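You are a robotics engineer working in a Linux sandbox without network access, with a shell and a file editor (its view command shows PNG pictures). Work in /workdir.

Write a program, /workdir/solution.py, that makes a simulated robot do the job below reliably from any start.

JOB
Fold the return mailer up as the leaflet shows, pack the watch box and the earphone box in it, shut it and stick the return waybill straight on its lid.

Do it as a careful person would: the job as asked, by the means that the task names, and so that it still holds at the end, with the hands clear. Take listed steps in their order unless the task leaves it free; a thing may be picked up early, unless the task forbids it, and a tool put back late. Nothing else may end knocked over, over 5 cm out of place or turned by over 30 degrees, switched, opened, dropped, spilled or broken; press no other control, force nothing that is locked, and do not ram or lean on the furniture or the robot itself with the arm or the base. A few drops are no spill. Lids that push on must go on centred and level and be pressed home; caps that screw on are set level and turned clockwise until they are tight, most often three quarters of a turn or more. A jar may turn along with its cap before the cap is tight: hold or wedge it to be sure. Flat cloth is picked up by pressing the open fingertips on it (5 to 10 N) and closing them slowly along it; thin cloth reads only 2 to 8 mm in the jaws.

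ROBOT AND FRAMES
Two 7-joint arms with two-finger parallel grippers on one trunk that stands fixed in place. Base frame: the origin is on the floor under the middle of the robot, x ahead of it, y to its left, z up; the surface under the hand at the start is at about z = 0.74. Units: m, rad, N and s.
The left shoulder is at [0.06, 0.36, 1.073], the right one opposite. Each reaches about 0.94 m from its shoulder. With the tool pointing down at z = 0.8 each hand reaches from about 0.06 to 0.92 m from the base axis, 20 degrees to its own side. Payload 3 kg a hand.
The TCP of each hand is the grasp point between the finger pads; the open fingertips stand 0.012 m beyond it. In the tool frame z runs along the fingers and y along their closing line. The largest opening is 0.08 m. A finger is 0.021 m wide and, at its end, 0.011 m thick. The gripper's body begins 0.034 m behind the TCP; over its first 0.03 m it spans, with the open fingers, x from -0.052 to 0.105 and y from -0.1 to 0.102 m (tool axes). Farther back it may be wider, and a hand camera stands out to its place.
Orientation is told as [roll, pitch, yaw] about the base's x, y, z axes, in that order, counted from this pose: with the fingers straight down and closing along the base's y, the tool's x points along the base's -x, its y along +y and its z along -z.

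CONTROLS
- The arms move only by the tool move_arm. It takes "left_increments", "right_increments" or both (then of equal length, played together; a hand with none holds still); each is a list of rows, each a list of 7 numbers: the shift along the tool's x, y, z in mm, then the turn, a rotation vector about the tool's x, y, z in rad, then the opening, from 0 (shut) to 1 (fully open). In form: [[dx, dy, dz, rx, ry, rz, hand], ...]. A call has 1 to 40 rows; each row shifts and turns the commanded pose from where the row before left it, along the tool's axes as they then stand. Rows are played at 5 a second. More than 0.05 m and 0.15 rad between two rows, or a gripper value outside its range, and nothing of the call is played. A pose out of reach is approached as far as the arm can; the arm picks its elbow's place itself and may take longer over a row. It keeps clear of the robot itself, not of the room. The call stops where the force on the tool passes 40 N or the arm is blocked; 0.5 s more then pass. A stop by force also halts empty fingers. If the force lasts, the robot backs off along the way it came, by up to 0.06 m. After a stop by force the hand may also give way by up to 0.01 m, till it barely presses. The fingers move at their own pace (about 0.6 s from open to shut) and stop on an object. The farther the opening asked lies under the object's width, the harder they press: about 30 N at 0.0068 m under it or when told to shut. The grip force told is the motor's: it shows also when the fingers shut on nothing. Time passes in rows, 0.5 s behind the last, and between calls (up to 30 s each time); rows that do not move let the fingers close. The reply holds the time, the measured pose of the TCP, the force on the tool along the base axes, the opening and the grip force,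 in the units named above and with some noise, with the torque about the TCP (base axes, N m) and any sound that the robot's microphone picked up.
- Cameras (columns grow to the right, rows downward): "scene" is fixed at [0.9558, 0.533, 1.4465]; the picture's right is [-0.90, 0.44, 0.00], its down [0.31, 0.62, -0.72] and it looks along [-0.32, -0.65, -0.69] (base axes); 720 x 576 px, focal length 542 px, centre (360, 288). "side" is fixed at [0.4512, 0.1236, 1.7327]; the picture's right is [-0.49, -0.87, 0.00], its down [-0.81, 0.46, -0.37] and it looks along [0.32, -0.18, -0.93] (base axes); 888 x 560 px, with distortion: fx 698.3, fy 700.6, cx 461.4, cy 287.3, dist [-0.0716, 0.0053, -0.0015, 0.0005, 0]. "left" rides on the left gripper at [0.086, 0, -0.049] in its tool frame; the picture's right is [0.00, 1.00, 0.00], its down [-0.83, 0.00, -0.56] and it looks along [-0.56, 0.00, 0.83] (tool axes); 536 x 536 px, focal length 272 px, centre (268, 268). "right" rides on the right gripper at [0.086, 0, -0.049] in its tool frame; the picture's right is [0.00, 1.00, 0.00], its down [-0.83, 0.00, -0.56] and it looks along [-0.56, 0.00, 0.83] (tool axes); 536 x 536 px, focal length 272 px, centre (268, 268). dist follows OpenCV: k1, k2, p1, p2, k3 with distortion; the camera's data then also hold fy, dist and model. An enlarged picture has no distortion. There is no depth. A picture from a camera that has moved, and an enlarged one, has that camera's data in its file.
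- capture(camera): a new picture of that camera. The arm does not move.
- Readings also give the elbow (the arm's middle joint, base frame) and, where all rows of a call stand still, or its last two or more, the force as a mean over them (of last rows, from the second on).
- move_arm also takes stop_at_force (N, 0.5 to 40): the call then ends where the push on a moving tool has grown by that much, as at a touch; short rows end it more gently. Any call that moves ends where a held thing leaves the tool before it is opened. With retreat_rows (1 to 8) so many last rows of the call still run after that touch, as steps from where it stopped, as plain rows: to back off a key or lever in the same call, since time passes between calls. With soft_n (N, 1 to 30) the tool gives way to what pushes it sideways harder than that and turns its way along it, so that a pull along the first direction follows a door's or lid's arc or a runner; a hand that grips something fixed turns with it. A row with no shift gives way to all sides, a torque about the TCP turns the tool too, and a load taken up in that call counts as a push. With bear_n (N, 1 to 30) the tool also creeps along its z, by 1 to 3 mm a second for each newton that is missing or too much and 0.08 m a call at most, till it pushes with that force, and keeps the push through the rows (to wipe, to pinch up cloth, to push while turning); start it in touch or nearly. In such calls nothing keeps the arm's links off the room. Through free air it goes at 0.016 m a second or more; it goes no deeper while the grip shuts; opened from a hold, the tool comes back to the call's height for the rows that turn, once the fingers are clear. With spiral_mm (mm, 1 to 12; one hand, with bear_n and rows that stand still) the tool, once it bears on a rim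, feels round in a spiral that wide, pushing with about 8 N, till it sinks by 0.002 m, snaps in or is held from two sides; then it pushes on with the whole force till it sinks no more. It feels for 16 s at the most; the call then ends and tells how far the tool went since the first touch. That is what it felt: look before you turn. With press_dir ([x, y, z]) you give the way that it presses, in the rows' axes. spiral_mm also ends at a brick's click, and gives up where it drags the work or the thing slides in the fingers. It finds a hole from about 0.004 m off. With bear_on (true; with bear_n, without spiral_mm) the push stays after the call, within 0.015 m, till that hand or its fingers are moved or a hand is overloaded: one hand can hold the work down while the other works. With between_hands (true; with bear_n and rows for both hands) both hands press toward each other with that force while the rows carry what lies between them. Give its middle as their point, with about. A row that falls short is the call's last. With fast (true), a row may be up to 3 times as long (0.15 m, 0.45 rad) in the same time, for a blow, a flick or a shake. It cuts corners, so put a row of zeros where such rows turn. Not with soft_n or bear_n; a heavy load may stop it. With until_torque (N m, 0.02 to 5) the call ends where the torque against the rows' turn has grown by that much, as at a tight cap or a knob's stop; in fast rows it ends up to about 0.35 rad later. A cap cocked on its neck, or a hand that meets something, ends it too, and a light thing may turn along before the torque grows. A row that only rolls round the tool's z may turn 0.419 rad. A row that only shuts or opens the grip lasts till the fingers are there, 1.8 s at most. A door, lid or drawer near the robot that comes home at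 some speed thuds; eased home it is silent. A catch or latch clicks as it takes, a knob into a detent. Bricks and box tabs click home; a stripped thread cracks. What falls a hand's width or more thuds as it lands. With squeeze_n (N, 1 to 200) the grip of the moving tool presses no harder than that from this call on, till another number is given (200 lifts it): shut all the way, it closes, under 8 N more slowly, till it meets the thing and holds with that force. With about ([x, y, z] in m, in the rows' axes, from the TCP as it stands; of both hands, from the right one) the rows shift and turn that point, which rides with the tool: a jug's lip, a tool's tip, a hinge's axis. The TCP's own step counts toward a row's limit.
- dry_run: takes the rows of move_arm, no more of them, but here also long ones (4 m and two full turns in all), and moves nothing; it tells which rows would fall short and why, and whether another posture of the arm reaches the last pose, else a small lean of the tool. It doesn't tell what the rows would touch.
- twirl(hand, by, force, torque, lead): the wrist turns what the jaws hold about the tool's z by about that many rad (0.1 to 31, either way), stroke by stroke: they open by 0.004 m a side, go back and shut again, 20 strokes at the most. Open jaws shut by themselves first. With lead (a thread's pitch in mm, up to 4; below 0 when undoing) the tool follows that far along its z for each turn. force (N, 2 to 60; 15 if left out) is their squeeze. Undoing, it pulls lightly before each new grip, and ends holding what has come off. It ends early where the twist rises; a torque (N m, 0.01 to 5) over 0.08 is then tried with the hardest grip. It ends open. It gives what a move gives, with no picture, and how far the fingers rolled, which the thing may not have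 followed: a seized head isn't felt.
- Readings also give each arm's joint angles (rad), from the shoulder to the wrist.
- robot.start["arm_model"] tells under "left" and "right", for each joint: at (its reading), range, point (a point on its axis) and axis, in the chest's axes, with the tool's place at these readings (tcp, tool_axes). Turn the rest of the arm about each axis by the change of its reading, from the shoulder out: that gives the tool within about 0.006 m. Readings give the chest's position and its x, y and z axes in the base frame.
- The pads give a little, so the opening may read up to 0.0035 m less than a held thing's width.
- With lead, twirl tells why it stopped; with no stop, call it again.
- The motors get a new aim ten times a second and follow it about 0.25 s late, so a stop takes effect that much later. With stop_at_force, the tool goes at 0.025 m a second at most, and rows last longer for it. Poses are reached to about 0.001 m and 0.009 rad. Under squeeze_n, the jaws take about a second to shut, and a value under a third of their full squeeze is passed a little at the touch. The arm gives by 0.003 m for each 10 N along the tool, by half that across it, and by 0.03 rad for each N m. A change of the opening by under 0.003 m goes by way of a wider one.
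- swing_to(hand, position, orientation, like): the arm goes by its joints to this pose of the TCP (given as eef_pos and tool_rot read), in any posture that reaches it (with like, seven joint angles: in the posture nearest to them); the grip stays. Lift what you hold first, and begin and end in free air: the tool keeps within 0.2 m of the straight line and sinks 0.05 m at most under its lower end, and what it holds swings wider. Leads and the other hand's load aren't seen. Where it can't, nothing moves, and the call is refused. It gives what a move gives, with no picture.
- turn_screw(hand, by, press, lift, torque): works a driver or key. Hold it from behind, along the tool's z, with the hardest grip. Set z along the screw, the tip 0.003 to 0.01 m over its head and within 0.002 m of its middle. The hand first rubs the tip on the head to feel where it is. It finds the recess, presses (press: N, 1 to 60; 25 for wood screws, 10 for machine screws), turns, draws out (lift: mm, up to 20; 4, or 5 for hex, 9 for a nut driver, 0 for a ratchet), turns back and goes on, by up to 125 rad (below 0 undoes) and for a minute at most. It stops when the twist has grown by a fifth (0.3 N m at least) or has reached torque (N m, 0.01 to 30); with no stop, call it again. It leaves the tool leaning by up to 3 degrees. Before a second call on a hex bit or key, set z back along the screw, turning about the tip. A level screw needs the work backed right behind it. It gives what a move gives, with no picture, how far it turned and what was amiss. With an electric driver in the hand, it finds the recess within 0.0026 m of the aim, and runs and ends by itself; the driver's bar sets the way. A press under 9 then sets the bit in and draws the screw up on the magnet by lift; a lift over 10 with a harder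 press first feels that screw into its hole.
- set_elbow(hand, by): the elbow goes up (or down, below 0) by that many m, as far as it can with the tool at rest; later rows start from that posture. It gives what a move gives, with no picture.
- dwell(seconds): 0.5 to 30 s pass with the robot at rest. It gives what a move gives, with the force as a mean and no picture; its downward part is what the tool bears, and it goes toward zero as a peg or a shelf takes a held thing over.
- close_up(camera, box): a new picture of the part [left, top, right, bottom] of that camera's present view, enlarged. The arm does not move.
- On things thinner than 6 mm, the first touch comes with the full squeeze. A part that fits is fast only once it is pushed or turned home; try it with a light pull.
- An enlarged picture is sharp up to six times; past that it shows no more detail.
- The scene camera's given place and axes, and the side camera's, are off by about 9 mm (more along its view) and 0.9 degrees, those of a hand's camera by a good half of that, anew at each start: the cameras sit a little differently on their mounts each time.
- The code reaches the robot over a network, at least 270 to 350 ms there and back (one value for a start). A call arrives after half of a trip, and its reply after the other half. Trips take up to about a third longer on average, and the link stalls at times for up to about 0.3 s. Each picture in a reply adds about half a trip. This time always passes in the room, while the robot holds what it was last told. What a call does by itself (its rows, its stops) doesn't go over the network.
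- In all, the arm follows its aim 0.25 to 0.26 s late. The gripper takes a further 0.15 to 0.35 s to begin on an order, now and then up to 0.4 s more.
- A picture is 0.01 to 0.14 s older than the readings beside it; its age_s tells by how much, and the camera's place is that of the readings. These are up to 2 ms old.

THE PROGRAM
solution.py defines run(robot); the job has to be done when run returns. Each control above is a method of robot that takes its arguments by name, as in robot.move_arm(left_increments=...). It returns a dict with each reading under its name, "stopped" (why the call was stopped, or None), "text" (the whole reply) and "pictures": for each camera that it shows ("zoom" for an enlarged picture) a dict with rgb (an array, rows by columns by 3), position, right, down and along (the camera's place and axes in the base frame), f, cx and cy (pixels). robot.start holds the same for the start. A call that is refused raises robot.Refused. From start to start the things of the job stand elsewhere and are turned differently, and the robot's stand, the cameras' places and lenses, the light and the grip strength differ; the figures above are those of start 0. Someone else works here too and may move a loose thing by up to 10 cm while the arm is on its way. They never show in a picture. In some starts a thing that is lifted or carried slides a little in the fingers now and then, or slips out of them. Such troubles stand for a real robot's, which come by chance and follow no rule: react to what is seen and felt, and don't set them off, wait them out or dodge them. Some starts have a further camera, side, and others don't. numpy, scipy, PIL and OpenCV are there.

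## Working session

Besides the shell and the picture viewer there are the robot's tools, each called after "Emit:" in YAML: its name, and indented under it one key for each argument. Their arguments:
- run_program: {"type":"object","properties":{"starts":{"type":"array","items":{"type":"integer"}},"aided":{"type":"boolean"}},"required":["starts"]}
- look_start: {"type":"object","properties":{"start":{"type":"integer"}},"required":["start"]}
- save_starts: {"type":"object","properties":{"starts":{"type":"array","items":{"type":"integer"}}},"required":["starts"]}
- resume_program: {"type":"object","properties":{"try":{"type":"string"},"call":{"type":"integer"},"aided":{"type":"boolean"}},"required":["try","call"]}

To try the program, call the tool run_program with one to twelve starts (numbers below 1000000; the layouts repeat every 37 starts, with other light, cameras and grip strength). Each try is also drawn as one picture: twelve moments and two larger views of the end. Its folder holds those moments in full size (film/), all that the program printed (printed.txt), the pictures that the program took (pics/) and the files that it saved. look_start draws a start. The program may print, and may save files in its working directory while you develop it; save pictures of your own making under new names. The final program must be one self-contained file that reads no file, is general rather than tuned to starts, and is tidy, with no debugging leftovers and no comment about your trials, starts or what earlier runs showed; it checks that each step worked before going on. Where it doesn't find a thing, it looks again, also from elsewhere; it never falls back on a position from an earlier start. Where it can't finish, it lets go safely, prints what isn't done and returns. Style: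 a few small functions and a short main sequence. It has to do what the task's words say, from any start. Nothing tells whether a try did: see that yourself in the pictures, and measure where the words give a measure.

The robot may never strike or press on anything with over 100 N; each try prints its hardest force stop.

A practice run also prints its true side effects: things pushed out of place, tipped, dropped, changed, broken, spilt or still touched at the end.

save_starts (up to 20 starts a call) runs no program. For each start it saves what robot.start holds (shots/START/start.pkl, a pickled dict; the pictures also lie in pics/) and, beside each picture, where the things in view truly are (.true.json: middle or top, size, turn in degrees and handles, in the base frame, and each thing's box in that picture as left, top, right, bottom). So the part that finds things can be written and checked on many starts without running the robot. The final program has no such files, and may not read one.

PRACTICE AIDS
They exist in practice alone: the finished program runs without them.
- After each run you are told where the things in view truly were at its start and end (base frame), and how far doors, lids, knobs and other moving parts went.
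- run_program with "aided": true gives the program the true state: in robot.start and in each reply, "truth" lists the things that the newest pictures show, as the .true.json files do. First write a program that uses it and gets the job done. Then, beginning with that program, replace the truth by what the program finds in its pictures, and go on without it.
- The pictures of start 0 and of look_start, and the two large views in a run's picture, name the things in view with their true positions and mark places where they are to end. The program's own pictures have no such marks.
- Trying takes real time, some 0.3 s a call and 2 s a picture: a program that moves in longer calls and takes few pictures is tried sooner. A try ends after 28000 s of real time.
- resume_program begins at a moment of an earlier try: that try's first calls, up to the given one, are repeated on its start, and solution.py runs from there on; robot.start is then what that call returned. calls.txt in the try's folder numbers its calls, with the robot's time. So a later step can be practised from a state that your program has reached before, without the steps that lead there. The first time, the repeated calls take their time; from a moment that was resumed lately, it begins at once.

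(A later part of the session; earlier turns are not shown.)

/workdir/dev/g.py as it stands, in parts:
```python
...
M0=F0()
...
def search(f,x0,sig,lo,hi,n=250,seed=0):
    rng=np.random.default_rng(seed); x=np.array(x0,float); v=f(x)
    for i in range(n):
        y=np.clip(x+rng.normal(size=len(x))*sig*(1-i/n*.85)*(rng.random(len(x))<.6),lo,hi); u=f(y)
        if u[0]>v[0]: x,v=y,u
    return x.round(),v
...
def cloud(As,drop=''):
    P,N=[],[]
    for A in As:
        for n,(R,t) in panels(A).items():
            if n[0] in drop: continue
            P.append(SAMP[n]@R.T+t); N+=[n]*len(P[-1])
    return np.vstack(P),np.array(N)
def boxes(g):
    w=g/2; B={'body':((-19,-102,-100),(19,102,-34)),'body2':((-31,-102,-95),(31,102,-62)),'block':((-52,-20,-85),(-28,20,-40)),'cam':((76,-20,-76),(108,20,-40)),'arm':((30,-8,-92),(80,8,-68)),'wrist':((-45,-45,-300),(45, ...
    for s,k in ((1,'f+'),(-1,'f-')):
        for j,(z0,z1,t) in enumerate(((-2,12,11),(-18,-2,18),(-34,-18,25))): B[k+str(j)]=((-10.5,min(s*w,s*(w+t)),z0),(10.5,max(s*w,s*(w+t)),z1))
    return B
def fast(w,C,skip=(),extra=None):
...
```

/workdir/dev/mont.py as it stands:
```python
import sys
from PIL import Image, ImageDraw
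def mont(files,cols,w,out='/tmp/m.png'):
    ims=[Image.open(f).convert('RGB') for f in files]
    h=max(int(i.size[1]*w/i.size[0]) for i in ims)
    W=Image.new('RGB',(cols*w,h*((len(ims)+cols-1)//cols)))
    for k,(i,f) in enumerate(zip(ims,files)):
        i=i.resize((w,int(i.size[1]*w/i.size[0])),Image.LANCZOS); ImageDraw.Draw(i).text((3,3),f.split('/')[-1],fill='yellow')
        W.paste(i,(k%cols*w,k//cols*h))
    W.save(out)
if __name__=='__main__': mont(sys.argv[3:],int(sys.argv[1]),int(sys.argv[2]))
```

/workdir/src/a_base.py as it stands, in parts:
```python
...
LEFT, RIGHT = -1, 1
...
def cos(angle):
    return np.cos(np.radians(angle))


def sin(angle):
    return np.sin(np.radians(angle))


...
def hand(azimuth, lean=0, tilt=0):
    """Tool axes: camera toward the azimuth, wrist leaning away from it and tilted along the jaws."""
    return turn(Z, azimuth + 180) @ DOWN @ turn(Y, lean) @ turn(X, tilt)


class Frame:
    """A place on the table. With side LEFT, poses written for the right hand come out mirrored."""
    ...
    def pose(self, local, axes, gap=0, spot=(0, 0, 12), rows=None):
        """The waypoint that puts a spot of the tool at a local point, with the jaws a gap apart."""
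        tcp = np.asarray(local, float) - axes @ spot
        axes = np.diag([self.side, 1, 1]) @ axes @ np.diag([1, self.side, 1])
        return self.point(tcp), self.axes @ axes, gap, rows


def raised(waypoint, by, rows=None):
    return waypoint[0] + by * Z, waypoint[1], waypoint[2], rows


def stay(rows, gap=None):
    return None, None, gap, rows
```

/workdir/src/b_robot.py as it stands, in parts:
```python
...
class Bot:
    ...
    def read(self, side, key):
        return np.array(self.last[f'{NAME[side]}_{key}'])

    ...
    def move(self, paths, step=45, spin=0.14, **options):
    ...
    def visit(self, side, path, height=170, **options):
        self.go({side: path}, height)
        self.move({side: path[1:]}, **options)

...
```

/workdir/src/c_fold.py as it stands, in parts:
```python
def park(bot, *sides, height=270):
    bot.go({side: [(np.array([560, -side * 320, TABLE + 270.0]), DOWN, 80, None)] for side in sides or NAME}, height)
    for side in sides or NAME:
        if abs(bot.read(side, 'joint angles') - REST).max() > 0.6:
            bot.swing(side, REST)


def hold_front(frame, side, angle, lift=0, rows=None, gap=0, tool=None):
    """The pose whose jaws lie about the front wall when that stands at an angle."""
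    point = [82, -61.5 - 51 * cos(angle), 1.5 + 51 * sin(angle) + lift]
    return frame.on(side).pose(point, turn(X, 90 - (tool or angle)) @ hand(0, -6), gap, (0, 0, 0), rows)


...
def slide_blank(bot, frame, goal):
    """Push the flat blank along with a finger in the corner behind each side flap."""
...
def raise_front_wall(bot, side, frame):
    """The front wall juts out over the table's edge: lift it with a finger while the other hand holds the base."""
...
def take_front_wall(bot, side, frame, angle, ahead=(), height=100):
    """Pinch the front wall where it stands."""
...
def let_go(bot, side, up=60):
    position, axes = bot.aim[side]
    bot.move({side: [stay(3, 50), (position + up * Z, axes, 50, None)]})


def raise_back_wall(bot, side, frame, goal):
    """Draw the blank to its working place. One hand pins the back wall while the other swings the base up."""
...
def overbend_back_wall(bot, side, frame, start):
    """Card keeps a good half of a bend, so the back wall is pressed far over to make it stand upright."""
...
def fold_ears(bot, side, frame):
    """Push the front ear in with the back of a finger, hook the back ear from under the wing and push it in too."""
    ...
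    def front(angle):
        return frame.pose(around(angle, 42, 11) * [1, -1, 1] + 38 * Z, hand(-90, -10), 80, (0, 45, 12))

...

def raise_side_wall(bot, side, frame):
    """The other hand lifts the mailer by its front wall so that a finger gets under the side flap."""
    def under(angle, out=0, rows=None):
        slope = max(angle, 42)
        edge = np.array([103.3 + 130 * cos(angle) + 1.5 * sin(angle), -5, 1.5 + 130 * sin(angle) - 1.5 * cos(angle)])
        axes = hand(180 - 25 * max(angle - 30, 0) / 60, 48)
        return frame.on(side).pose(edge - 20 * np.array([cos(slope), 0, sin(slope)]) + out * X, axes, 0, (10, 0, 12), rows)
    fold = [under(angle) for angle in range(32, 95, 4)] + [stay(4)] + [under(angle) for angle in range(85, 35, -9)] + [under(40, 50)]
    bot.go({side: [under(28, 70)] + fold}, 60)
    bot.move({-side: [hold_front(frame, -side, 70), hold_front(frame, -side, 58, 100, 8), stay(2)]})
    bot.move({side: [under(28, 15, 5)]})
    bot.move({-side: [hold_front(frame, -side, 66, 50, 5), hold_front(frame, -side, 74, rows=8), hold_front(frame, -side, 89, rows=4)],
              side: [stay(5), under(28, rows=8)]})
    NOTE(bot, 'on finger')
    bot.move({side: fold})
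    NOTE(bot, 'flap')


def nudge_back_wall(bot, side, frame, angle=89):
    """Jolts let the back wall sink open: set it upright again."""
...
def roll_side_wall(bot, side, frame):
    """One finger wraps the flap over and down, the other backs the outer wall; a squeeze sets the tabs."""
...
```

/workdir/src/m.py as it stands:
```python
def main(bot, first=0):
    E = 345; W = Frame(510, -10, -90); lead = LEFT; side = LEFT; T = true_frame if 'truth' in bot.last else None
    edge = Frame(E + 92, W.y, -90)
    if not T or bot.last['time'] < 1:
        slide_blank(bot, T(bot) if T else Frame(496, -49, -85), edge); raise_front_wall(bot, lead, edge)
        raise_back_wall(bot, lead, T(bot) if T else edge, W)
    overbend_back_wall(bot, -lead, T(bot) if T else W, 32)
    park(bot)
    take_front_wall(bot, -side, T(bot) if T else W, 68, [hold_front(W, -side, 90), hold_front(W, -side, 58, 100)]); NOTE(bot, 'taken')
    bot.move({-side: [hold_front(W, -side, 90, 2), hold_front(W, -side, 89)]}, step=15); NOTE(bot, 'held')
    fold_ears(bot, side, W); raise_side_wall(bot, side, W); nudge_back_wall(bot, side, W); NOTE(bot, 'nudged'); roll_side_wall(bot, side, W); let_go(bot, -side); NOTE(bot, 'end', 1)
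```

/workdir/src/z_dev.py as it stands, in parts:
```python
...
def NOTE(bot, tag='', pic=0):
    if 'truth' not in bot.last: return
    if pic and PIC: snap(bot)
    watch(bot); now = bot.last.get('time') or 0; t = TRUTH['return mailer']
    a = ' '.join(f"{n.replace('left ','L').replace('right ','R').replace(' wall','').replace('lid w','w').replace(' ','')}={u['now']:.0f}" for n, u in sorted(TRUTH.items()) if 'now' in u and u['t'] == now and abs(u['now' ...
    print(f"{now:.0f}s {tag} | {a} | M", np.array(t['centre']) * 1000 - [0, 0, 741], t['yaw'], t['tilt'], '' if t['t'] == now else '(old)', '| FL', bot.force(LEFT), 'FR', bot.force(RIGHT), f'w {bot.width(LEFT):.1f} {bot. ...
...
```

View /workdir/runs/039_start17/film.png

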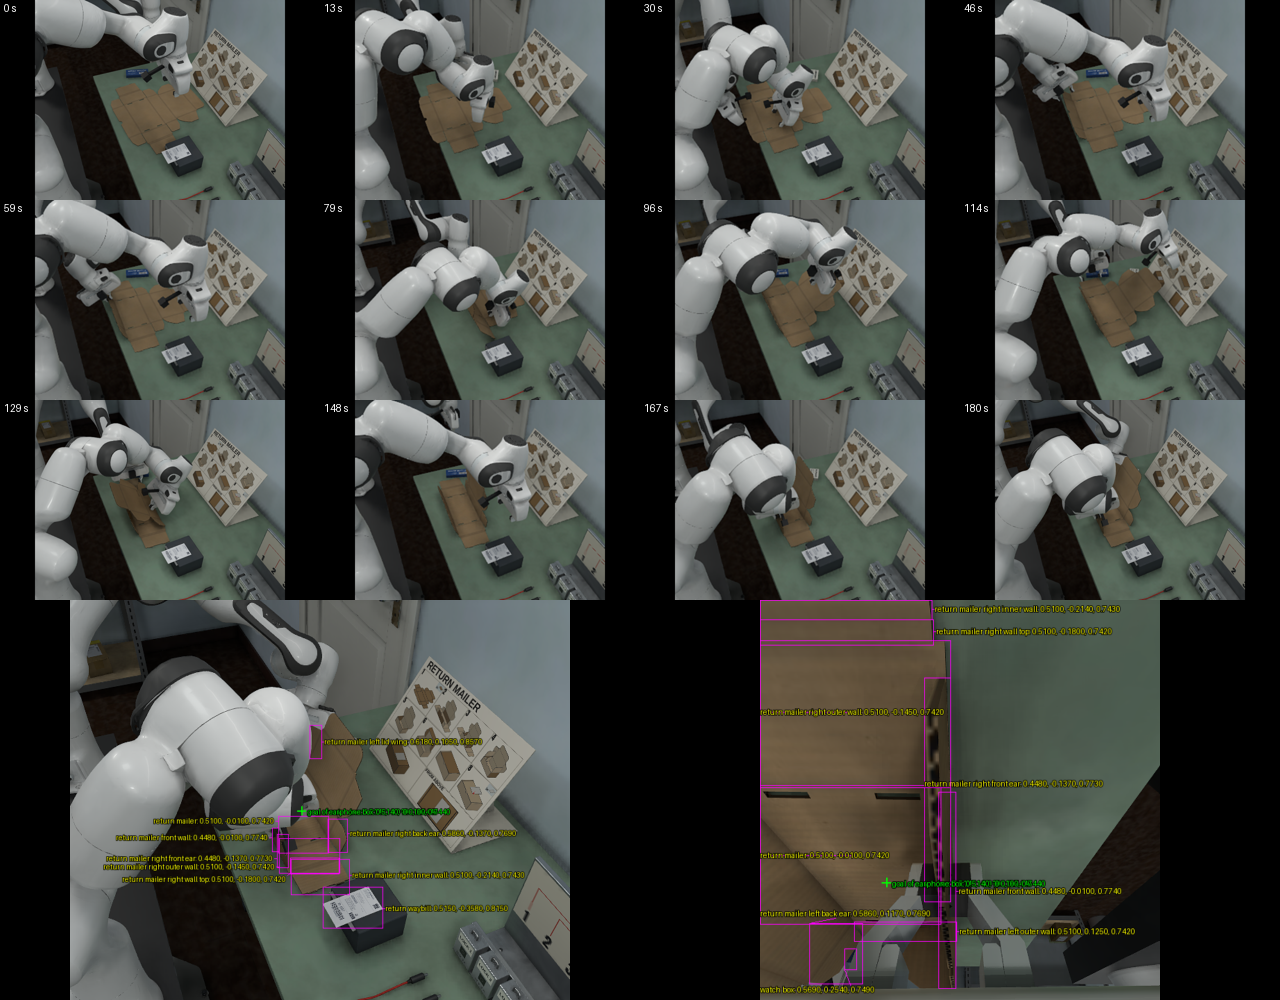

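```bash
cd /workdir; cat runs/039_start17/calls.txt | cut -c1-200 | tail -30; ls runs/039_start17/film runs/039_start17/pics; cat dev/g.py; cat dev/last.py
```

```text
23 95.8 s swing_to
24 97.3 s swing_to
25 98.9 s swing_to
26 100.5 s swing_to
27 106.8 s move_arm
28 110.7 s swing_to
29 112.2 s swing_to
30 113.6 s swing_to
31 117.7 s move_arm
32 126.3 s move_arm
33 128.9 s move_arm
34 129.3 s capture
35 129.8 s close_up
36 130.3 s capture
37 130.9 s close_up
38 135.9 s dwell
39 139.4 s move_arm
40 141.1 s move_arm
41 145.5 s move_arm
42 147.9 s swing_to
43 152.0 s move_arm
44 154.3 s swing_to
45 155.8 s swing_to
46 157.3 s swing_to
47 162.2 s move_arm
48 163.6 s move_arm
49 166.5 s move_arm
50 174.4 s move_arm
51 177.9 s move_arm
52 179.5 s move_arm
runs/039_start17/film:
00_0s.png
01_13s.png
02_30s.png
03_46s.png
04_59s.png
05_79s.png
06_96s.png
07_114s.png
08_129s.png
09_148s.png
10_167s.png
11_180s.png

runs/039_start17/pics:
000_left.json
000_left.png
000_right.json
000_right.png
000_scene.json
000_scene.png
000_side.json
000_side.png
049_scene.json
049_scene.png
050_zoom.json
050_zoom.png
051_side.json
051_side.png
052_zoom.json
052_zoom.png
import sys; sys.path.insert(0,'/workdir/dev')
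from fake import *
from solution import *
def mirror(P): return [(-x,y) for x,y in P][::-1]
def sym(P): return P+mirror(P)
PAN={'base':(None,None,None,sym([(103.3,-61.5),(103.3,61.5)])),
 'front':('base',(0,-61.5),(-1,0),sym([(100,-124.4),(100,-61.5)])),
 'back':('base',(0,61.5),(1,0),sym([(100,61.5),(100,124.4)])),
 'lid':('back',(0,124.4),(1,0),sym([(92,124.4),(92,244.5)])),
 'tuck':('lid',(0,244.5),(1,0),sym([(87.5,244.5),(87.5,280),(81,295),(66,302)]))}
ear=[(100,64.5),(153,64.5),(157,68.5),(157,106.5),(132,120),(100,122.5)]
for n,par,x,P in (('bear','back',100,ear),('fear','front',100,[(x,-y) for x,y in ear][::-1]),
   ('wing','lid',92,[(92,127),(100,128),(110,133),(118,139),(128,151),(137,164),(146,177.5),(146,218.5),(92,238)]),
   ('outer','base',103.3,[(103.3,-63.5),(166.3,-63.5),(166.3,63.5),(103.3,63.5)]),
   ('top','outer',166.3,[(166.3,-59.3),(173.1,-59.3),(173.1,59.3),(166.3,59.3)]),
   ('inner','top',173.1,[(173.1,-59.3),(234,-56.3),(234,56.3),(173.1,59.3)])):
    for s,k in ((1,'R'),(-1,'L')):
        PAN[k+n]=(par if par in PAN else k+par,(s*x,0),(0,-s),P if s>0 else mirror(P))
def panels(A):
    T={}
    for n,(par,piv,ax,P) in PAN.items():
        if par is None: T[n]=(np.eye(3),np.array([0,0,1.5+A.get('z',0)])); continue
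        R,t=T[par]; Q=S.turn([*ax,0],A.get(n,A.get(n[1:],0))); p=np.array([*piv,0])
        T[n]=(R@Q,t+R@(p-Q@p))
    return T
def box(x,y,z,d=5):
    g=[np.linspace(a,b,int(abs(b-a)/d)+2) for a,b in (x,y,z)]
    P=np.array(np.meshgrid(*g,indexing='ij')).reshape(3,-1).T
    m=np.zeros(len(P),bool)
    for i in range(3): m|=(P[:,i]==g[i][0])|(P[:,i]==g[i][-1])
    return P[m]
def hand_parts(g):
    o={}; w=g/2
    for s,k in ((1,'f+'),(-1,'f-')):
        o[k]=np.array([(x,s*(w+t),z) for z in np.linspace(12,-34,17) for x in (-10,-5,0,5,10) for t in (0,11+max(0,-z+2)*15/36)])
    o['body']=np.vstack([box((-19,19),(-100,100),(-34,-100)),box((-31,31),(-100,100),(-62,-95))])
    o['block']=box((-52,-28),(-20,20),(-40,-85)); o['cam']=np.vstack([box((76,108),(-20,20),(-40,-76)),box((30,80),(-8,8),(-68,-92))])
    o['wrist']=np.array([(50*np.cos(a),50*np.sin(a),z) for a in np.arange(0,6.28,.15) for z in range(-290,-105,8)])
    return o
def pdist(P,T,n):
    R,t=T[n]; L=(P-t)@R; V=np.array(PAN[n][3],float); E=np.roll(V,-1,0)-V
    D=L[:,None,:2]-V; u=np.clip((D*E).sum(2)/(E*E).sum(1),0,1)
    d=np.linalg.norm(D-u[...,None]*E,axis=2).min(1); ins=((E[:,0]*D[...,1]-E[:,1]*D[...,0])>=0).all(1)
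    return np.hypot(np.where(ins,0,d),np.maximum(abs(L[:,2])-1.5,0))

class F0(S.Frame):
    def __init__(s,side=RIGHT): S.Frame.__init__(s,0,0,0,side); s.origin=np.zeros(3)
    def on(s,side): return F0(side)
M0=F0()
def L0(): return F0(LEFT)
def placed(w): return {k:w[0]+P@w[1].T for k,P in hand_parts(w[2]).items()}
def clear(w,A,lim=8):
    T=panels(A); out=[]
    for k,P in placed(w).items():
        for n in PAN:
            d=pdist(P,T,n).min()
            if d<(lim if k[0]!='f' else 3): out.append(f'{k}/{n}:{d:.0f}')
        if P[:,2].min()<lim and k[0]!='f' or P[:,2].min()<1: out.append(f'{k}/table:{P[:,2].min():.0f}')
    return ' '.join(out)
def hgap(a,b):
    from scipy.spatial import cKDTree
    return cKDTree(np.vstack(list(placed(a).values()))).query(np.vstack(list(placed(b).values())))[0].min()
def draw(frames,sc=0.9):
    rows=[]
    for view in (((1,0,0),(0,0,1)),((1,0,0),(0,1,0)),((0,1,0),(0,0,1))):
        ims=[]; U=np.array(view,float)
        for ws,A in frames:
            im=np.full((300,460,3),255,'u1'); c=np.array([230,280 if view[1][2] else 170]); f=lambda P:(c+sc*(P@U.T)*[1,-1]).astype(int)
            for w in ws:
                for k,P in placed(w).items():
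                    col={'cam':(0,0,0),'block':(200,0,0),'body':(170,170,170),'wrist':(215,215,215)}.get(k,(0,150,0))
                    cv2.polylines(im,[cv2.convexHull(f(P))],True,col,1)
            for n,(R,t) in panels(A).items():
                cv2.polylines(im,[f(np.array([[*p,0] for p in PAN[n][3]])@R.T+t)],True,(0,90,200),1)
            ims.append(im)
        rows.append(np.hstack(ims))
    cv2.imwrite('/tmp/m.png',np.vstack(rows))
def gaps(w,As,skip=()):
    best=(999,'')
    P=placed(w)
    for A in As:
        T=panels(A)
        for k,Q in P.items():
            best=min(best,(Q[:,2].min()-3,k+'/table'))
            for n in PAN:
                if n[0]=='L' or (k[0],n) in skip or (k,n) in skip: continue
                best=min(best,(pdist(Q[::2] if len(Q)>400 else Q,T,n).min(),k+'/'+n))
    return best
def search(f,x0,sig,lo,hi,n=250,seed=0):
    rng=np.random.default_rng(seed); x=np.array(x0,float); v=f(x)
    for i in range(n):
        y=np.clip(x+rng.normal(size=len(x))*sig*(1-i/n*.85)*(rng.random(len(x))<.6),lo,hi); u=f(y)
        if u[0]>v[0]: x,v=y,u
    return x.round(),v
def _samp(n,d=5):
    V=np.array(PAN[n][3],float); lo,hi=V.min(0),V.max(0); E=np.roll(V,-1,0)-V
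    G=np.array(np.meshgrid(np.arange(lo[0],hi[0],2*d),np.arange(lo[1],hi[1],2*d))).reshape(2,-1).T
    G=G[[cv2.pointPolygonTest(V.astype('f4'),(float(a),float(b)),False)>0 for a,b in G]]
    B=np.vstack([v+np.linspace(0,1,int(np.linalg.norm(e)/d)+2)[:,None]*e for v,e in zip(V,E)])
    P=np.vstack([G,B]); return np.c_[P,np.zeros(len(P))]
SAMP={n:_samp(n) for n in PAN}
def cloud(As,drop=''):
    P,N=[],[]
    for A in As:
        for n,(R,t) in panels(A).items():
            if n[0] in drop: continue
            P.append(SAMP[n]@R.T+t); N+=[n]*len(P[-1])
    return np.vstack(P),np.array(N)
def boxes(g):
    w=g/2; B={'body':((-19,-102,-100),(19,102,-34)),'body2':((-31,-102,-95),(31,102,-62)),'block':((-52,-20,-85),(-28,20,-40)),'cam':((76,-20,-76),(108,20,-40)),'arm':((30,-8,-92),(80,8,-68)),'wrist':((-45,-45,-300),(45,45,-105))}
    for s,k in ((1,'f+'),(-1,'f-')):
        for j,(z0,z1,t) in enumerate(((-2,12,11),(-18,-2,18),(-34,-18,25))): B[k+str(j)]=((-10.5,min(s*w,s*(w+t)),z0),(10.5,max(s*w,s*(w+t)),z1))
    return B
def fast(w,C,skip=(),extra=None):
    P,N=C; L=(P-w[0])@w[1]; best=(999,'')
    for k,(lo,hi) in boxes(w[2]).items():
        lo,hi=np.array(lo),np.array(hi); q=abs(L-(lo+hi)/2)-(hi-lo)/2
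        d=np.linalg.norm(np.maximum(q,0),axis=1)+np.minimum(q.max(1),0)-1.5
        for a,n in skip:
            if k.startswith(a): d[N==n]=999
        i=d.argmin(); best=min(best,(round(float(d[i]),1),k+'/'+N[i]))
        z=w[0][2]+w[1][2]@((lo+hi)/2)-abs(w[1][2])@((hi-lo)/2); best=min(best,(round(float(z),1)-3,k+'/table'))
    return best
import sys; sys.path.insert(0,'/workdir/dev')
from fake import *
R=Fake(17); L=pickle.load(open(sys.argv[1]+'/moves.pkl','rb')); a0,q0,plan,q1,text=L[-1]
a,b=[R.arm[h].balls(q1[h],20) for h in S.NAME]; D=np.linalg.norm(a[:,None,:3]-b[None,:,:3],axis=2)-a[:,None,3]-b[None,:,3]
best={}
for i in range(len(a)):
    for j in range(len(b)): k=(BALL[i],BALL[j]); best[k]=min(best.get(k,999),round(D[i,j]))
print(sorted(best.items(),key=lambda k:k[1])[:5])
for h,rows in plan.items():
    q=q0[h]; print('start',q.round(2).tolist(),'end',q1[h].round(2).tolist(),len(rows)); p=R.arm[h].forward(q1[h])[0]
    for i,(P,A,g) in enumerate(rows):
        q,e=R.arm[h].solve(q,P,A)
        if i%int(sys.argv[2])==0: print(i,q.round(2).tolist(),round(e,1),round(np.linalg.norm(P-p)))
print(text[-400:])
```

```bash
cd /workdir; python3 dev/lay.py; cat dev/topview.py; cat dev/lay.py
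```

```text
0  E=460 far=1176 L=340 (680,-90,127)    (776,-402,-79)   (600,166,156)    (859,243,-158)   True
1  E=356 far=1096 L=484 (477,107,-94)    (541,-292,-57)   (553,363,151)    (801,320,-166)   True
2  E=264 far=984 L=392 (473,23,-97)     -                (385,329,9)      (608,309,-155)   True
3  E=388 far=1084 L=440 (565,59,-114)    (658,-273,-113)  (533,363,18)     (752,315,99)     True
4  E=384 far=1092 L=436 (499,21,-70)     (508,-279,-89)   (459,367,-58)    (705,338,96)     True
5  E=272 far=992 L=364 (462,-39,-56)    -                (392,245,0)      (608,276,-66)    True
6  E=356 far=1056 L=240 (508,-125,-117)  (540,-481,-108)  (621,160,-16)    (773,1,39)       True
7  E=320 far=1024 L=228 (508,-102,-126)  (459,-497,-123)  (426,156,-12)    (737,133,-135)   True
8  E=380 far=1088 L=288 (493,-69,-84)    (526,-439,-123)  (542,225,176)    (746,151,-129)   True
9  E=424 far=1136 L=256 (570,-94,-114)   (699,-445,-53)   (533,163,2)      (805,52,159)     True
10 E=380 far=1096 L=348 (539,-48,-109)   -                (529,264,16)     (706,189,-89)    True
11 E=284 far=992 L=284 (449,-95,-87)    (512,-404,-69)   (397,199,-148)   (679,141,-178)   True
12 E=328 far=1056 L=392 (497,3,-125)     (536,-328,-82)   (404,278,76)     (697,276,123)    True
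13 E=336 far=1040 L=352 (466,-21,-108)   (471,-385,-58)   (486,256,-174)   (708,173,-6)     True
14 E=328 far=1028 L=248 (467,-160,-78)   (631,-406,-108)  (510,178,9)      (661,112,-177)   True
15 E=288 far=1032 L=400 (480,16,-106)    (638,-306,-107)  (405,319,-52)    (705,181,102)    True
16 E=368 far=1072 L=384 (551,-19,-69)    (515,-334,-97)   (432,280,-87)    (663,326,-19)    True
17 E=304 far=1052 L=340 (496,-49,-85)    (547,-357,-88)   (570,255,-16)    (752,164,-120)   True
18 E=396 far=1104 L=340 (496,-78,-78)    (712,-354,-96)   (576,244,-14)    (766,207,-161)   True
19 E=424 far=1116 L=340 (583,-59,-79)    (653,-391,-126)  (546,245,-171)   (714,194,11)     True
20 E=304 far=1040 L=440 (484,57,-98)     (439,-283,-75)   (465,345,0)      (648,263,-157)   True
21 E=432 far=1128 L=444 (557,44,-90)     (741,-237,-80)   (499,354,91)     (827,243,-148)   True
22 E=888 far=1044 L=428 (570,57,-88)     -                (580,360,-90)    (729,338,105)    True
23 E=324 far=1020 L=288 (517,-110,-79)   (674,-434,-69)   (453,195,3)      (598,172,109)    True
24 E=432 far=1160 L=440 (577,38,-70)     (609,-297,-71)   (590,356,2)      (733,341,-106)   True
25 E=308 far=1040 L=340 (468,-38,-116)   -                (502,283,-7)     (681,139,-157)   True
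26 E=384 far=1104 L=224 (500,-155,-108)  -                (720,77,139)     (466,127,113)    True
27 E=308 far=1044 L=348 (437,-61,-91)    (467,-401,-56)   (523,268,73)     (721,178,-1)     True
28 E=328 far=1036 L=412 (474,11,-96)     (566,-351,-92)   (450,300,34)     (764,292,-32)    True
29 E=432 far=1144 L=296 (532,-60,-93)    -                (548,223,19)     (749,187,8)      True
30 E=296 far=1040 L=292 (452,-113,-69)   (628,-407,-66)   (490,206,11)     (669,168,-124)   True
31 E=384 far=1120 L=268 (525,-177,-60)   (570,-499,-99)   (497,168,172)    (758,137,50)     True
32 E=276 far=988 L=288 (431,-61,-110)   (533,-425,-74)   (681,118,169)    (645,223,8)      True
33 E=328 far=1032 L=392 (506,8,-109)     (611,-291,-75)   (530,298,-14)    (684,279,142)    True
34 E=280 far=988 L=320 (414,-26,-120)   (434,-366,-100)  (412,250,174)    (700,208,-99)    True
35 E=444 far=1004 L=216 (608,-71,-123)   -                (520,157,90)     (750,181,14)     True
36 E=328 far=1020 L=300 (475,-79,-95)    (516,-444,-104)  (448,201,17)     (770,131,-93)    True
import pickle,sys,numpy as np,cv2,json,glob
def project(pic,P):
    d=P-pic['position']; z=d@pic['along']; x=(d@pic['right'])/z; y=(d@pic['down'])/z
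    r2=x*x+y*y
    if 'dist' in pic:
        k1,k2,p1,p2,k3=pic['dist']; g=1+k1*r2+k2*r2*r2+k3*r2**3
        x,y=x*g+2*p1*x*y+p2*(r2+2*x*x), y*g+p1*(r2+2*y*y)+2*p2*x*y
    u=pic['cx']+pic['f']*x; v=pic['cy']+pic.get('fy',pic['f'])*y
    u[(z<0)|(r2>3)]=-10
    return u,v
def top(pic,z=0.742,res=0.003,xr=(0.2,1.05),yr=(-0.65,0.55)):
    X,Y=np.meshgrid(np.arange(xr[1],xr[0],-res),np.arange(yr[1],yr[0],-res),indexing='ij')
    u,v=project(pic,np.dstack([X,Y,X*0+z]))
    return cv2.remap(pic['rgb'],u.astype('f4'),v.astype('f4'),cv2.INTER_LINEAR)
if __name__=='__main__':
    ims=[]
    for s in map(int,sys.argv[1:]):
        st=pickle.load(open(f'shots/{s}/start.pkl','rb'))
        im=top(st['pictures']['side']); 
        im2=top(st['pictures']['scene']); m=im.sum(2)==0; im[m]=im2[m]
        im=np.ascontiguousarray(np.clip(im*1.3,0,255).astype('u1'))
        for x in (0.3,0.4,0.5): cv2.line(im,(0,int((1.05-x)/.003)),(400,int((1.05-x)/.003)),(255,255,0),1)
        cv2.putText(im,str(s),(3,15),0,0.6,(255,255,0),2); ims.append(im)
    while len(ims)%5: ims.append(ims[0]*0)
    cv2.imwrite('/tmp/m.png',np.vstack([np.hstack(ims[i:i+5]) for i in range(0,len(ims),5)])[...,::-1])
import pickle,json,glob,numpy as np,cv2,sys
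sys.path.insert(0,'/workdir/dev'); from topview import top
def truth(s):
    T={}
    for f in glob.glob(f'/workdir/shots/{s}/pics/*.true.json'):
        d=json.load(open(f))
        for t in d['things']: T[t['name'].replace('return mailer ','')]=t
    return T
if __name__=='__main__':
  for s in range(37):
    st=pickle.load(open(f'shots/{s}/start.pkl','rb')); T=truth(s)
    G=0
    for c in ('side','scene'):
        if c not in st['pictures']: continue
        im=top(st['pictures'][c],z=0.74,res=0.004,xr=(0.1,1.3),yr=(-0.7,0.7)).astype(float)+1
        g=(im[...,1]>1.12*im[...,0])&(im[...,1]>1.03*im[...,2])&(im[...,1]>35)
        G=G|cv2.morphologyEx(g.astype('u1'),cv2.MORPH_OPEN,np.ones((3,3)))
    xs=1.3-0.004*np.where(G.sum(1)>25)[0]; ys=0.7-0.004*np.where(G.sum(0)>25)[0]
    f=lambda n:(f"({T[n]['centre'][0]*1000:.0f},{T[n]['centre'][1]*1000:.0f},{T[n]['yaw']:.0f})" if n in T else '-').ljust(16)
    print(str(s).ljust(2),f'E={xs.min()*1000:.0f} far={xs.max()*1000:.0f} L={ys.max()*1000:.0f}',f('return mailer'),f('label feeder'),f('watch box'),f('earphone box'),'side' in st['pictures'])
```

```bash
cd /workdir; cat > /tmp/h.py <<'E'
exec(open('/workdir/dev/g.py').read())
def around(angle, reach, off):
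    return np.array([100 + reach * cos(angle) + off * sin(angle), 61.5 - reach * sin(angle) + off * cos(angle), 0])
def low(w):
    o={}
    for k,(lo,hi) in boxes(w[2]).items():
        lo,hi=np.array(lo),np.array(hi); o[k]=round(w[0][2]+w[1][2]@((lo+hi)/2)-abs(w[1][2])@((hi-lo)/2))
    return min((v,k) for k,v in o.items())
def hook(angle, out=0):
        azimuth, lean, tilt, gap, reach = (np.interp(angle, (-50, -25, 0, 30, 110), values) for values in (
            (250, 245, 225, 198, 158), (48, 52, 48, 54, 60), (-15, -15, -10, -2, 10), (80, 80, 80, 72, 45), (58, 48, 45, 42, 40)))
        return M0.pose(around(angle, reach, 3) + (out, 0, 43), hand(azimuth, lean, tilt), gap, (0, gap / 2, 8))
for a in (-50,-25,0,30,60,100): print(a, low(hook(a)))
# re-optimise
for a in (-35,-20,0,20,40,60,80,100):
    C=cloud([dict(back=b,front=88,Rfear=f,Rbear=a) for b in (76,90) for f in (84,)],'L')
    def f(x):
        az,lean,tilt,gap,reach,z=x
        w=M0.pose(around(a,reach,3)+(0,0,z),hand(az,lean,tilt),gap,(0,gap/2,8))
        c=fast(w,C,skip=[('f+','Rbear')]); l=low(w)
        n=np.array([sin(a),cos(a),0]); face=w[1][:,1]@n
        return min(c,(l[0]-22,'low '+l[1]),((face-0.55)*60,'face'))
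    print(a,*max((search(f,[235-a*.7,45,0,70,45,45],np.array([20,10,10,20,5,5]),[130,10,-30,20,36,35],[280,70,30,80,50,48],300,s) for s in range(2)),key=lambda r:r[1]))
E
python3 /tmp/h.py
```

```text
-50 (17, 'f-0')
-25 (18, 'f-0')
0 (22, 'f-0')
30 (28, 'block')
60 (27, 'block')
100 (23, 'block')
-35 [263.  49.  -5.  79.  48.  48.] (10, 'low f-0')
-20 [196.  36.  -6.  80.  50.  47.] (9, 'low f-0')
0 [192.  43.  -0.  80.  49.  48.] (16, 'low f+0')
20 [181.  44.   2.  66.  41.  48.] (16, 'low f+0')
40 [174.  43.   0.  32.  50.  48.] (16, 'low f+0')
60 [159.  53.  10.  20.  50.  48.] (7.7, 'f-0/Rfear')
80 [130.  49.  18.  66.  39.  48.] (8.8, 'f-1/front')
100 [132.  36.   2.  45.  47.  48.] (3.3, 'cam/lid')
```

```bash
cd /workdir; cat > /tmp/h.py <<'E'
exec(open('/workdir/dev/g.py').read())
def around(angle, reach, off):
    return np.array([100 + reach * cos(angle) + off * sin(angle), 61.5 - reach * sin(angle) + off * cos(angle), 0])
def low(w):
    o={}
    for k,(lo,hi) in boxes(w[2]).items():
        lo,hi=np.array(lo),np.array(hi); o[k]=round(w[0][2]+w[1][2]@((lo+hi)/2)-abs(w[1][2])@((hi-lo)/2))
    return min((v,k) for k,v in o.items())
AS=(-35,-20,0,20,40,60,80,95)
CS={a:cloud([dict(back=b,front=88,Rfear=f,Rbear=max(a,-25)) for b in (76,90) for f in (84,)],'L') for a in AS}
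def pose(x,a):
    az,lean,tilt,gap,reach=[np.interp(a,(-35,0,95),x[3*i:3*i+3]) for i in range(5)]
    return M0.pose(around(a,reach,3)+(0,0,45),hand(az,lean,tilt),gap,(0,gap/2,8))
def each(x):
    for a in AS:
        w=pose(x,a); l=low(w); n=np.array([sin(a),cos(a),0])
        yield min(fast(w,CS[a],skip=[('f+','Rbear')]),(l[0]-22,'low '+l[1]),(round((w[1][:,1]@n-0.4)*60),'face'))
def f(x):
    v=sorted(each(x)); return (v[0][0]+0.3*v[1][0]+.1*v[2][0],v[0][1])
x0=[215,190,150,42,43,55,-4,0,12,80,80,45,52,46,42]
print(list(each(x0)))
for s in range(2):
    x,v=search(f,x0,np.repeat([10,5,5,10,3],3)*.7,np.repeat([130,10,-30,20,38],3),np.repeat([280,70,30,80,52],3),700,s); print(x,v,list(each(x)))
E
time python3 /tmp/h.py
```

```text
[(-6.0, 'cam/Rwing'), (3.2, 'cam/Rwing'), (13, 'low f+0'), (12, 'low f+0'), (12, 'low f+0'), (1.2, 'f-0/Rfear'), (-4.4, 'f-1/Rfear'), (-8, 'face')]
[213. 212. 130.  32.  46.  39. -11.   2.  24.  62.  78.  67.  49.  47.  47.] (3.24, 'f-0/front') [(2, 'low f-0'), (3.8, 'cam/Rwing'), (12, 'low f+0'), (11.2, 'body2/Rwing'), (11, 'low f+0'), (2.1, 'f-0/Rfear'), (2.3, 'f-0/front'), (2.8, 'cam/lid')]
[209. 211. 144.  33.  41.  64.  -8.   7.  12.  76.  78.  30.  51.  42.  38.] (-5.19, 'f-1/Rfear') [(3.4, 'cam/Rwing'), (3.5, 'cam/Rwing'), (3.2, 'body2/Rwing'), (6.6, 'body2/Rwing'), (11, 'low f+0'), (4.7, 'f-0/Rfear'), (-3.5, 'f-0/Rfear'), (-4.7, 'f-2/Rfear')]
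real	1m58.928s
user	1m57.225s
sys	0m0.152s
```

```bash
cd /workdir; sed -i 's/for f in (84,)/for f in (0,)/; s/^AS=.*/AS=(-35,-20,0,30,60,90)/; s/(-35,0,95)/(-35,0,90)/; s/^x0=.*/x0=[225,195,165,42,43,48,-5,0,5,80,80,45,52,46,42]/; s/for s in range(2)/for s in [int(sys.argv[1])]/; s/,700,s/,500,s/; s/-0.4)\*60/-0.25)*60/' /tmp/h.py; (python3 /tmp/h.py 0 & python3 /tmp/h.py 1; wait)
```

```text
[(-2.8, 'cam/Rwing'), (5.0, 'cam/Rwing'), (13, 'low f+0'), (13, 'low f+0'), (7.2, 'f-2/Rfear'), (-3, 'face')]
[255. 215. 145.  35.  54.  46.  -5.   3.  15.  80.  80.  51.  50.  52.  38.] (11.6, 'low f-0') [(7, 'low f-0'), (9.9, 'cam/Rwing'), (10, 'low block'), (11, 'low f+0'), (9.4, 'f-1/Rfear'), (8.4, 'cam/lid')]
[(-2.8, 'cam/Rwing'), (5.0, 'cam/Rwing'), (13, 'low f+0'), (13, 'low f+0'), (7.2, 'f-2/Rfear'), (-3, 'face')]
[222. 173. 140.  30.  44.  50.  -7.  -2.  18.  80.  74.  34.  52.  38.  43.] (7.79, 'low f-0') [(4.4, 'body2/Rwing'), (7.7, 'body2/Rwing'), (8.6, 'cam/Rwing'), (10.1, 'cam/lid'), (8.8, 'body/Rfear'), (5.7, 'cam/lid')]
```

```bash
cd /workdir; python3 - <<'E'
import re
s=open('src/c_fold.py').read()
a=s.index('    def hook(angle, out=0):'); b=s.index('def raise_side_wall')
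s=s[:a]+'''    def hook(angle, out=0, back=6):
        azimuth, lean, tilt, gap, reach = (np.interp(angle, (-35, 0, 90), values) for values in (
            (255, 215, 145), (35, 52, 46), (-5, 3, 15), (80, 80, 51), (50, 50, 40)))
        return frame.pose(around(angle, reach, 3) + (out, back, 45), hand(azimuth, lean, tilt), gap, (0, gap / 2, 8))

    def back(angle, out=0):
        sunk = np.interp(angle, (60, 150), (0, 8))
        return frame.pose(around(angle, 42, 11) + (out, sunk, 36), hand(-72, -28), 80, (0, 45, 12))

    bot.visit(side, [raised(hook(-35, 45, 14), 30), hook(-35, 40, 14), hook(-35, 0, 14)] + [hook(angle) for angle in range(-30, 91, 10)] + [stay(4)]
              + [hook(angle) for angle in range(75, 20, -15)] + [hook(25, 70)], 90)
    NOTE(bot, 'hooked', 1)
    bot.visit(side, [raised(back(25, 45), 30), back(25, 35)] + [back(angle) for angle in range(25, 156, 10)] + [stay(8)], 90)
    NOTE(bot, 'back ear bent', 1)
    bot.move({side: [back(angle) for angle in range(140, 50, -17)] + [back(55, 50)]})
    NOTE(bot, 'back ear')
    bot.visit(side, [raised(front(-25), 50)] + [front(angle) for angle in range(-25, 146, 10)] + [stay(8)]
              + [front(angle) for angle in range(125, 50, -18)] + [frame.pose((180, -30, 100), hand(-90, -10), 80, (0, 45, 12))], 100)
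    NOTE(bot, 'front ear')


'''+s[b:]
open('src/c_fold.py','w').write(s)
open('src/m.py','w').write('''def main(bot, first=0):
    E = 345; W = Frame(510, -10, -90); lead = LEFT; side = LEFT; T = true_frame if 'truth' in bot.last else None
    edge = Frame(E + 92, W.y, -90); now = bot.last['time'] if T else 0
    if now < 1:
        slide_blank(bot, T(bot) if T else Frame(496, -49, -85), edge); raise_front_wall(bot, lead, edge)
        raise_back_wall(bot, lead, T(bot) if T else edge, W)
        overbend_back_wall(bot, -lead, T(bot) if T else W, 32)
        park(bot)
        take_front_wall(bot, -side, T(bot) if T else W, 68, [hold_front(W, -side, 90), hold_front(W, -side, 58, 100)]); NOTE(bot, 'taken')
        bot.move({-side: [hold_front(W, -side, 90, 2), hold_front(W, -side, 89)]}, step=15); NOTE(bot, 'held')
    fold_ears(bot, side, W); raise_side_wall(bot, side, W); nudge_back_wall(bot, side, W); NOTE(bot, 'nudged'); roll_side_wall(bot, side, W); let_go(bot, -side); NOTE(bot, 'end', 1)
''')
E
./mk; cat /tmp/t.py; python3 /tmp/t.py | tail -15
```

```text
import sys; sys.path.insert(0,'/workdir/dev')
from fake import *
R=trial(S.main,1)
  swing left raise_back_wall:370>take_front_wall:350 [-0.6, 0.5, 1.3, 2.7, -2.0, 0.7, 0.8]
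  swing left overbend_back_wall:392 [-0.1, 0.3, 0.7, 2.5, -1.4, 0.2, 0.3]
  swing left overbend_back_wall:392 [0.2, 0.2, 0.3, 2.5, -1.3, 0.1, 0.2]
  swing left overbend_back_wall:392 [0.5, 0.2, -0.0, 2.6, -1.3, 0.1, 0.2]
  swing left overbend_back_wall:392 [0.9, 0.2, -0.3, 2.6, -1.1, 0.0, 0.1]
  swing left overbend_back_wall:392 [0.5, 0.4, -0.1, 2.4, 0.9, 0.4, -2.0]
  swing left overbend_back_wall:392 [0.2, 0.4, 0.2, 2.4, 0.7, 0.3, -1.8]
  swing left overbend_back_wall:392 [-0.1, 0.4, 0.4, 2.5, 0.4, 0.2, -1.6]
  swing right park:301 [-0.0, -0.1, 0.1, 2.3, 0.0, 0.9, 0.1]
  swing right take_front_wall:350 [0.0, 0.2, 0.5, 2.6, -0.6, 0.2, -0.5]
  swing right take_front_wall:350 [-0.3, 0.3, 0.7, 2.6, -0.9, 0.2, -0.3]
  swing right take_front_wall:350 [-0.5, 0.4, 1.0, 2.5, -1.1, 0.3, -0.2]
  swing left fold_ears:423 [-0.0, 0.7, 0.2, 1.7, 0.2, 1.3, 0.4]
  swing left fold_ears:426 [0.3, 0.5, -0.1, 2.5, -0.3, -0.3, 0.3]
ok 249s [0.15, 35.13]
```

Emit:
resume_program:
  try: "039_start17"
  call: 48
  aided: true

```text
start 17: the program ran to its end; ended at 251 s after 25 calls; force stops 1, the hardest at 42 N; side effects: return box front is still touched; return box left side is still touched; return box left inner is still touched; picture: runs/040_start17/film.png
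truly, at the start (base frame, m): return mailer middle [0.496, -0.049, 0.741], turned -85.0 degrees; watch box middle [0.57, 0.255, 0.749], turned -16.0 degrees; return mailer inside top [0.5, -0.049, 0.743], turned -85.0 degrees; earphone box middle [0.752, 0.164, 0.749], turned -120.0 degrees; return waybill middle [0.515, -0.358, 0.815], turned -88.0 degrees; return mailer left back ear middle [0.576, 0.086, 0.741], turned to 0.0 degrees (shut 90.0, open 0.0); return mailer left lid wing middle [0.67, 0.083, 0.741], turned to 0.0 degrees (shut 90.0, open 0.0); return mailer left inner wall middle [0.477, 0.154, 0.741], turned to 0.0 degrees (shut 90.0, open 0.0); return mailer left wall top middle [0.48, 0.12, 0.741], turned to 0.0 degrees (shut 90.0, open 0.0); return mailer left outer wall middle [0.484, 0.086, 0.741], turned to 0.0 degrees (shut 90.0, open 0.0); label feeder middle [0.547, -0.357, 0.777], turned -88.0 degrees; return mailer right inner wall middle [0.514, -0.252, 0.741], turned to 0.0 degrees (shut 90.0, open 0.0); return mailer right wall top middle [0.511, -0.218, 0.741], turned to 0.0 degrees (shut 90.0, open 0.0); return mailer lid middle [0.68, -0.032, 0.741], turned to -0.0 degrees (shut 90.0, open 0.0); return mailer right outer wall middle [0.508, -0.183, 0.741], turned to 0.0 degrees (shut 90.0, open 0.0); return mailer back wall middle [0.589, -0.04, 0.741], turned to -0.0 degrees (shut 90.0, open 0.0)
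truly, at the end (base frame, m): return mailer middle [0.511, -0.01, 0.742], turned -91.0 degrees; watch box middle [0.57, 0.255, 0.749], turned -16.0 degrees; return mailer inside top [0.515, -0.011, 0.743], turned -91.0 degrees; earphone box middle [0.758, 0.171, 0.749], turned -119.0 degrees; return waybill middle [0.515, -0.358, 0.815], turned -88.0 degrees; return mailer left wall top middle [0.513, 0.092, 0.808], turned to 17.8 degrees (shut 90.0, open 0.0); return mailer left inner wall middle [0.512, 0.066, 0.794], turned to 106.5 degrees (shut 90.0, open 0.0); return mailer left outer wall middle [0.513, 0.093, 0.773], turned to 89.5 degrees (shut 90.0, open 0.0); return mailer left front ear middle [0.478, 0.09, 0.772], turned to 89.5 degrees (shut 90.0, open 0.0); return mailer right front ear middle [0.447, -0.137, 0.772], turned to 0.0 degrees (shut 90.0, open 0.0); return mailer left back ear middle [0.558, 0.089, 0.779], turned to 89.4 degrees (shut 90.0, open 0.0); return mailer front wall middle [0.449, -0.01, 0.773], turned to 88.6 degrees (shut 90.0, open 0.0); return mailer right outer wall middle [0.509, -0.145, 0.742], turned to 0.5 degrees (shut 90.0, open 0.0); return mailer left lid wing middle [0.595, 0.092, 0.865], turned to 59.1 degrees (shut 90.0, open 0.0); return mailer right wall top middle [0.508, -0.18, 0.742], turned to 0.1 degrees (shut 90.0, open 0.0); return mailer back wall middle [0.583, -0.012, 0.772], turned to 71.3 degrees (shut 90.0, open 0.0)
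truly, parts that move: return mailer left back ear turns from 90 (shut) to 0 (open) degrees: 0 at the start, -19.3 to 142.5 on the way, 89.4 at the end; return mailer left lid wing turns from 90 (shut) to 0 (open) degrees: 0 at the start, 0 to 59.1 on the way, 59.1 at the end; return mailer left inner wall turns from 90 (shut) to 0 (open) degrees: 0 at the start, 0 to 106.5 on the way, 106.5 at the end; return mailer left wall top turns from 90 (shut) to 0 (open) degrees: 0 at the start, -0.5 to 52.7 on the way, 17.8 at the end; return mailer left outer wall turns from 90 (shut) to 0 (open) degrees: 0 at the start, -1.7 to 90.4 on the way, 89.5 at the end; return mailer right inner wall turns from 90 (shut) to 0 (open) degrees: 0 at the start, 0 to 0 on the way, 0 at the end; return mailer right wall top turns from 90 (shut) to 0 (open) degrees: 0 at the start, 0 to 0.1 on the way, 0.1 at the end; return mailer lid turns from 90 (shut) to 0 (open) degrees: -0 at the start, -0.4 to 1.5 on the way, 1.4 at the end
175s hooked | front=88 Lbackear=45 Rbackear=-7 | M [510. -10.   2.] -90.0 1  | FL [-1.   0.1  0. ] FR [0.6 0.  0. ] w 71.5 2.5 
189s back ear bent | back=68 front=88 Lbackear=142 Lfrontear=18 Lwing=40 | M [512. -12.   1.] -91.0 1  | FL [-1.3  2.4  1.3] FR [ 1.5 -2.5 -0.4] w 79.7 2.5 
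193s back ear | front=88 Lbackear=67 Lfrontear=6 Rbackear=-7 | M [510. -10.   2.] -90.0 1  | FL [-0.9 -0.7  0.6] FR [ 0.1 -0.4  0.8] w 79.7 2.5 
203s front ear | front=88 Lbackear=67 Lfrontear=84 Rbackear=-7 | M [510. -10.   2.] -90.0 1  | FL [-0.2  0.3  0.1] FR [ 0.6 -0.5  0.4] w 79.7 2.5 
218s on finger | front=88 Lbackear=67 Lfrontear=84 Linner=14 Louter=14 Lwalltop=15 Rbackear=-6 | M [510. -11.   1.] -91.0 0  | FL [-0.8  3.1 -0.2] FR [-0.8 -1.5 -0.4] w 0.0 2.5 
224s flap | back=69 front=88 Lfrontear=84 Louter=42 Lwalltop=2 Rbackear=-6 | M [510. -10.   1.] -90.0 0  | FL [ 0.4 -0.1 -0.3] FR [-0.3 -0.4  0. ] w 0.0 2.5 
236s nudged | back=85 front=89 Lfrontear=84 Rbackear=-6 | M [510. -10.   1.] -90.0 0  | FL [ 0.1 -0.4 -0.2] FR [0.2 0.2 0.7] w 0.0 2.5 
247s over | back=71 front=88 Lbackear=99 Lfrontear=90 Linner=24 Lwing=59 Louter=90 Lwalltop=53 | M [511. -11.   1.] -91.0 0  | FL [-1.3  1.6  4.2] FR [ 1.1 -1.3 -0.7] w 45.7 2.5 
TROUBLE stopped in row 16 (left hand): the force on the tool passed its limit at 42 N (the readings are from after the stop); the commanded pose is now the measured one ['main:538', 'roll_side_wall:474', 'wrapped:514', 'move:225']
251s  | back=71 front=89 Lbackear=89 Lfrontear=90 Linner=106 Lwing=59 Louter=89 Lwalltop=18 | M [511. -11.   1.] -91.0 0  | FL [-0.4  0.5  1.5] FR [-0.4 -1.3 -1.8] w 33.5 2.5 
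time: 251.2
left_eef_pos: [0.5056, 0.0783, 0.8016]
left_tool_rot: [-0.122, -0.101, 0.003]
left_contact_force: [-0.4, 0.5, 1.5]
left_torque: [-0.54, 0. ... osition: [-0.0, -0.0003, 1.073]
chest axes: [[1.0, 0.0, 0.0], [0.0, 1.0, 0.0001], [0.0, -0.0001, 1.0]]
stops so far: 1, the hardest at 42 N
stopped in row 16 (left hand): the force on the tool passed its limit at 42 N (the readings are from after the stop); the commanded pose is now the measured one
```

```bash
cd /workdir; ls runs/040_start17/pics runs/040_start17/film; cat runs/040_start17/calls.txt | tail -28; python3 dev/mont.py 2 640 runs/040_start17/pics/*zoom.png runs/040_start17/film/1[01]*.png
```

```text
runs/040_start17/film:
00_0s.png
01_13s.png
02_37s.png
03_52s.png
04_78s.png
05_95s.png
06_125s.png
07_144s.png
08_175s.png
09_190s.png
10_230s.png
11_251s.png

runs/040_start17/pics:
073_scene.json
073_scene.png
074_zoom.json
074_zoom.png
075_side.json
075_side.png
076_zoom.json
076_zoom.png
081_zoom.json
081_zoom.png
082_zoom.json
082_zoom.png
46 155.2 s swing_to
47 159.7 s move_arm
48 161.3 s move_arm
49 164.0 s move_arm
50 166.8 s swing_to
51 174.7 s move_arm
52 175.1 s capture
53 175.6 s close_up
54 176.1 s capture
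55 176.6 s close_up
56 181.8 s move_arm
57 183.9 s swing_to
58 189.4 s move_arm
59 189.8 s close_up
60 190.3 s close_up
61 192.9 s move_arm
62 195.3 s move_arm
63 203.2 s move_arm
64 207.8 s move_arm
65 211.3 s move_arm
66 213.2 s move_arm
67 217.6 s move_arm
68 224.1 s move_arm
69 229.7 s move_arm
70 236.5 s move_arm
71 239.5 s move_arm
72 247.2 s move_arm
73 251.2 s move_arm
```

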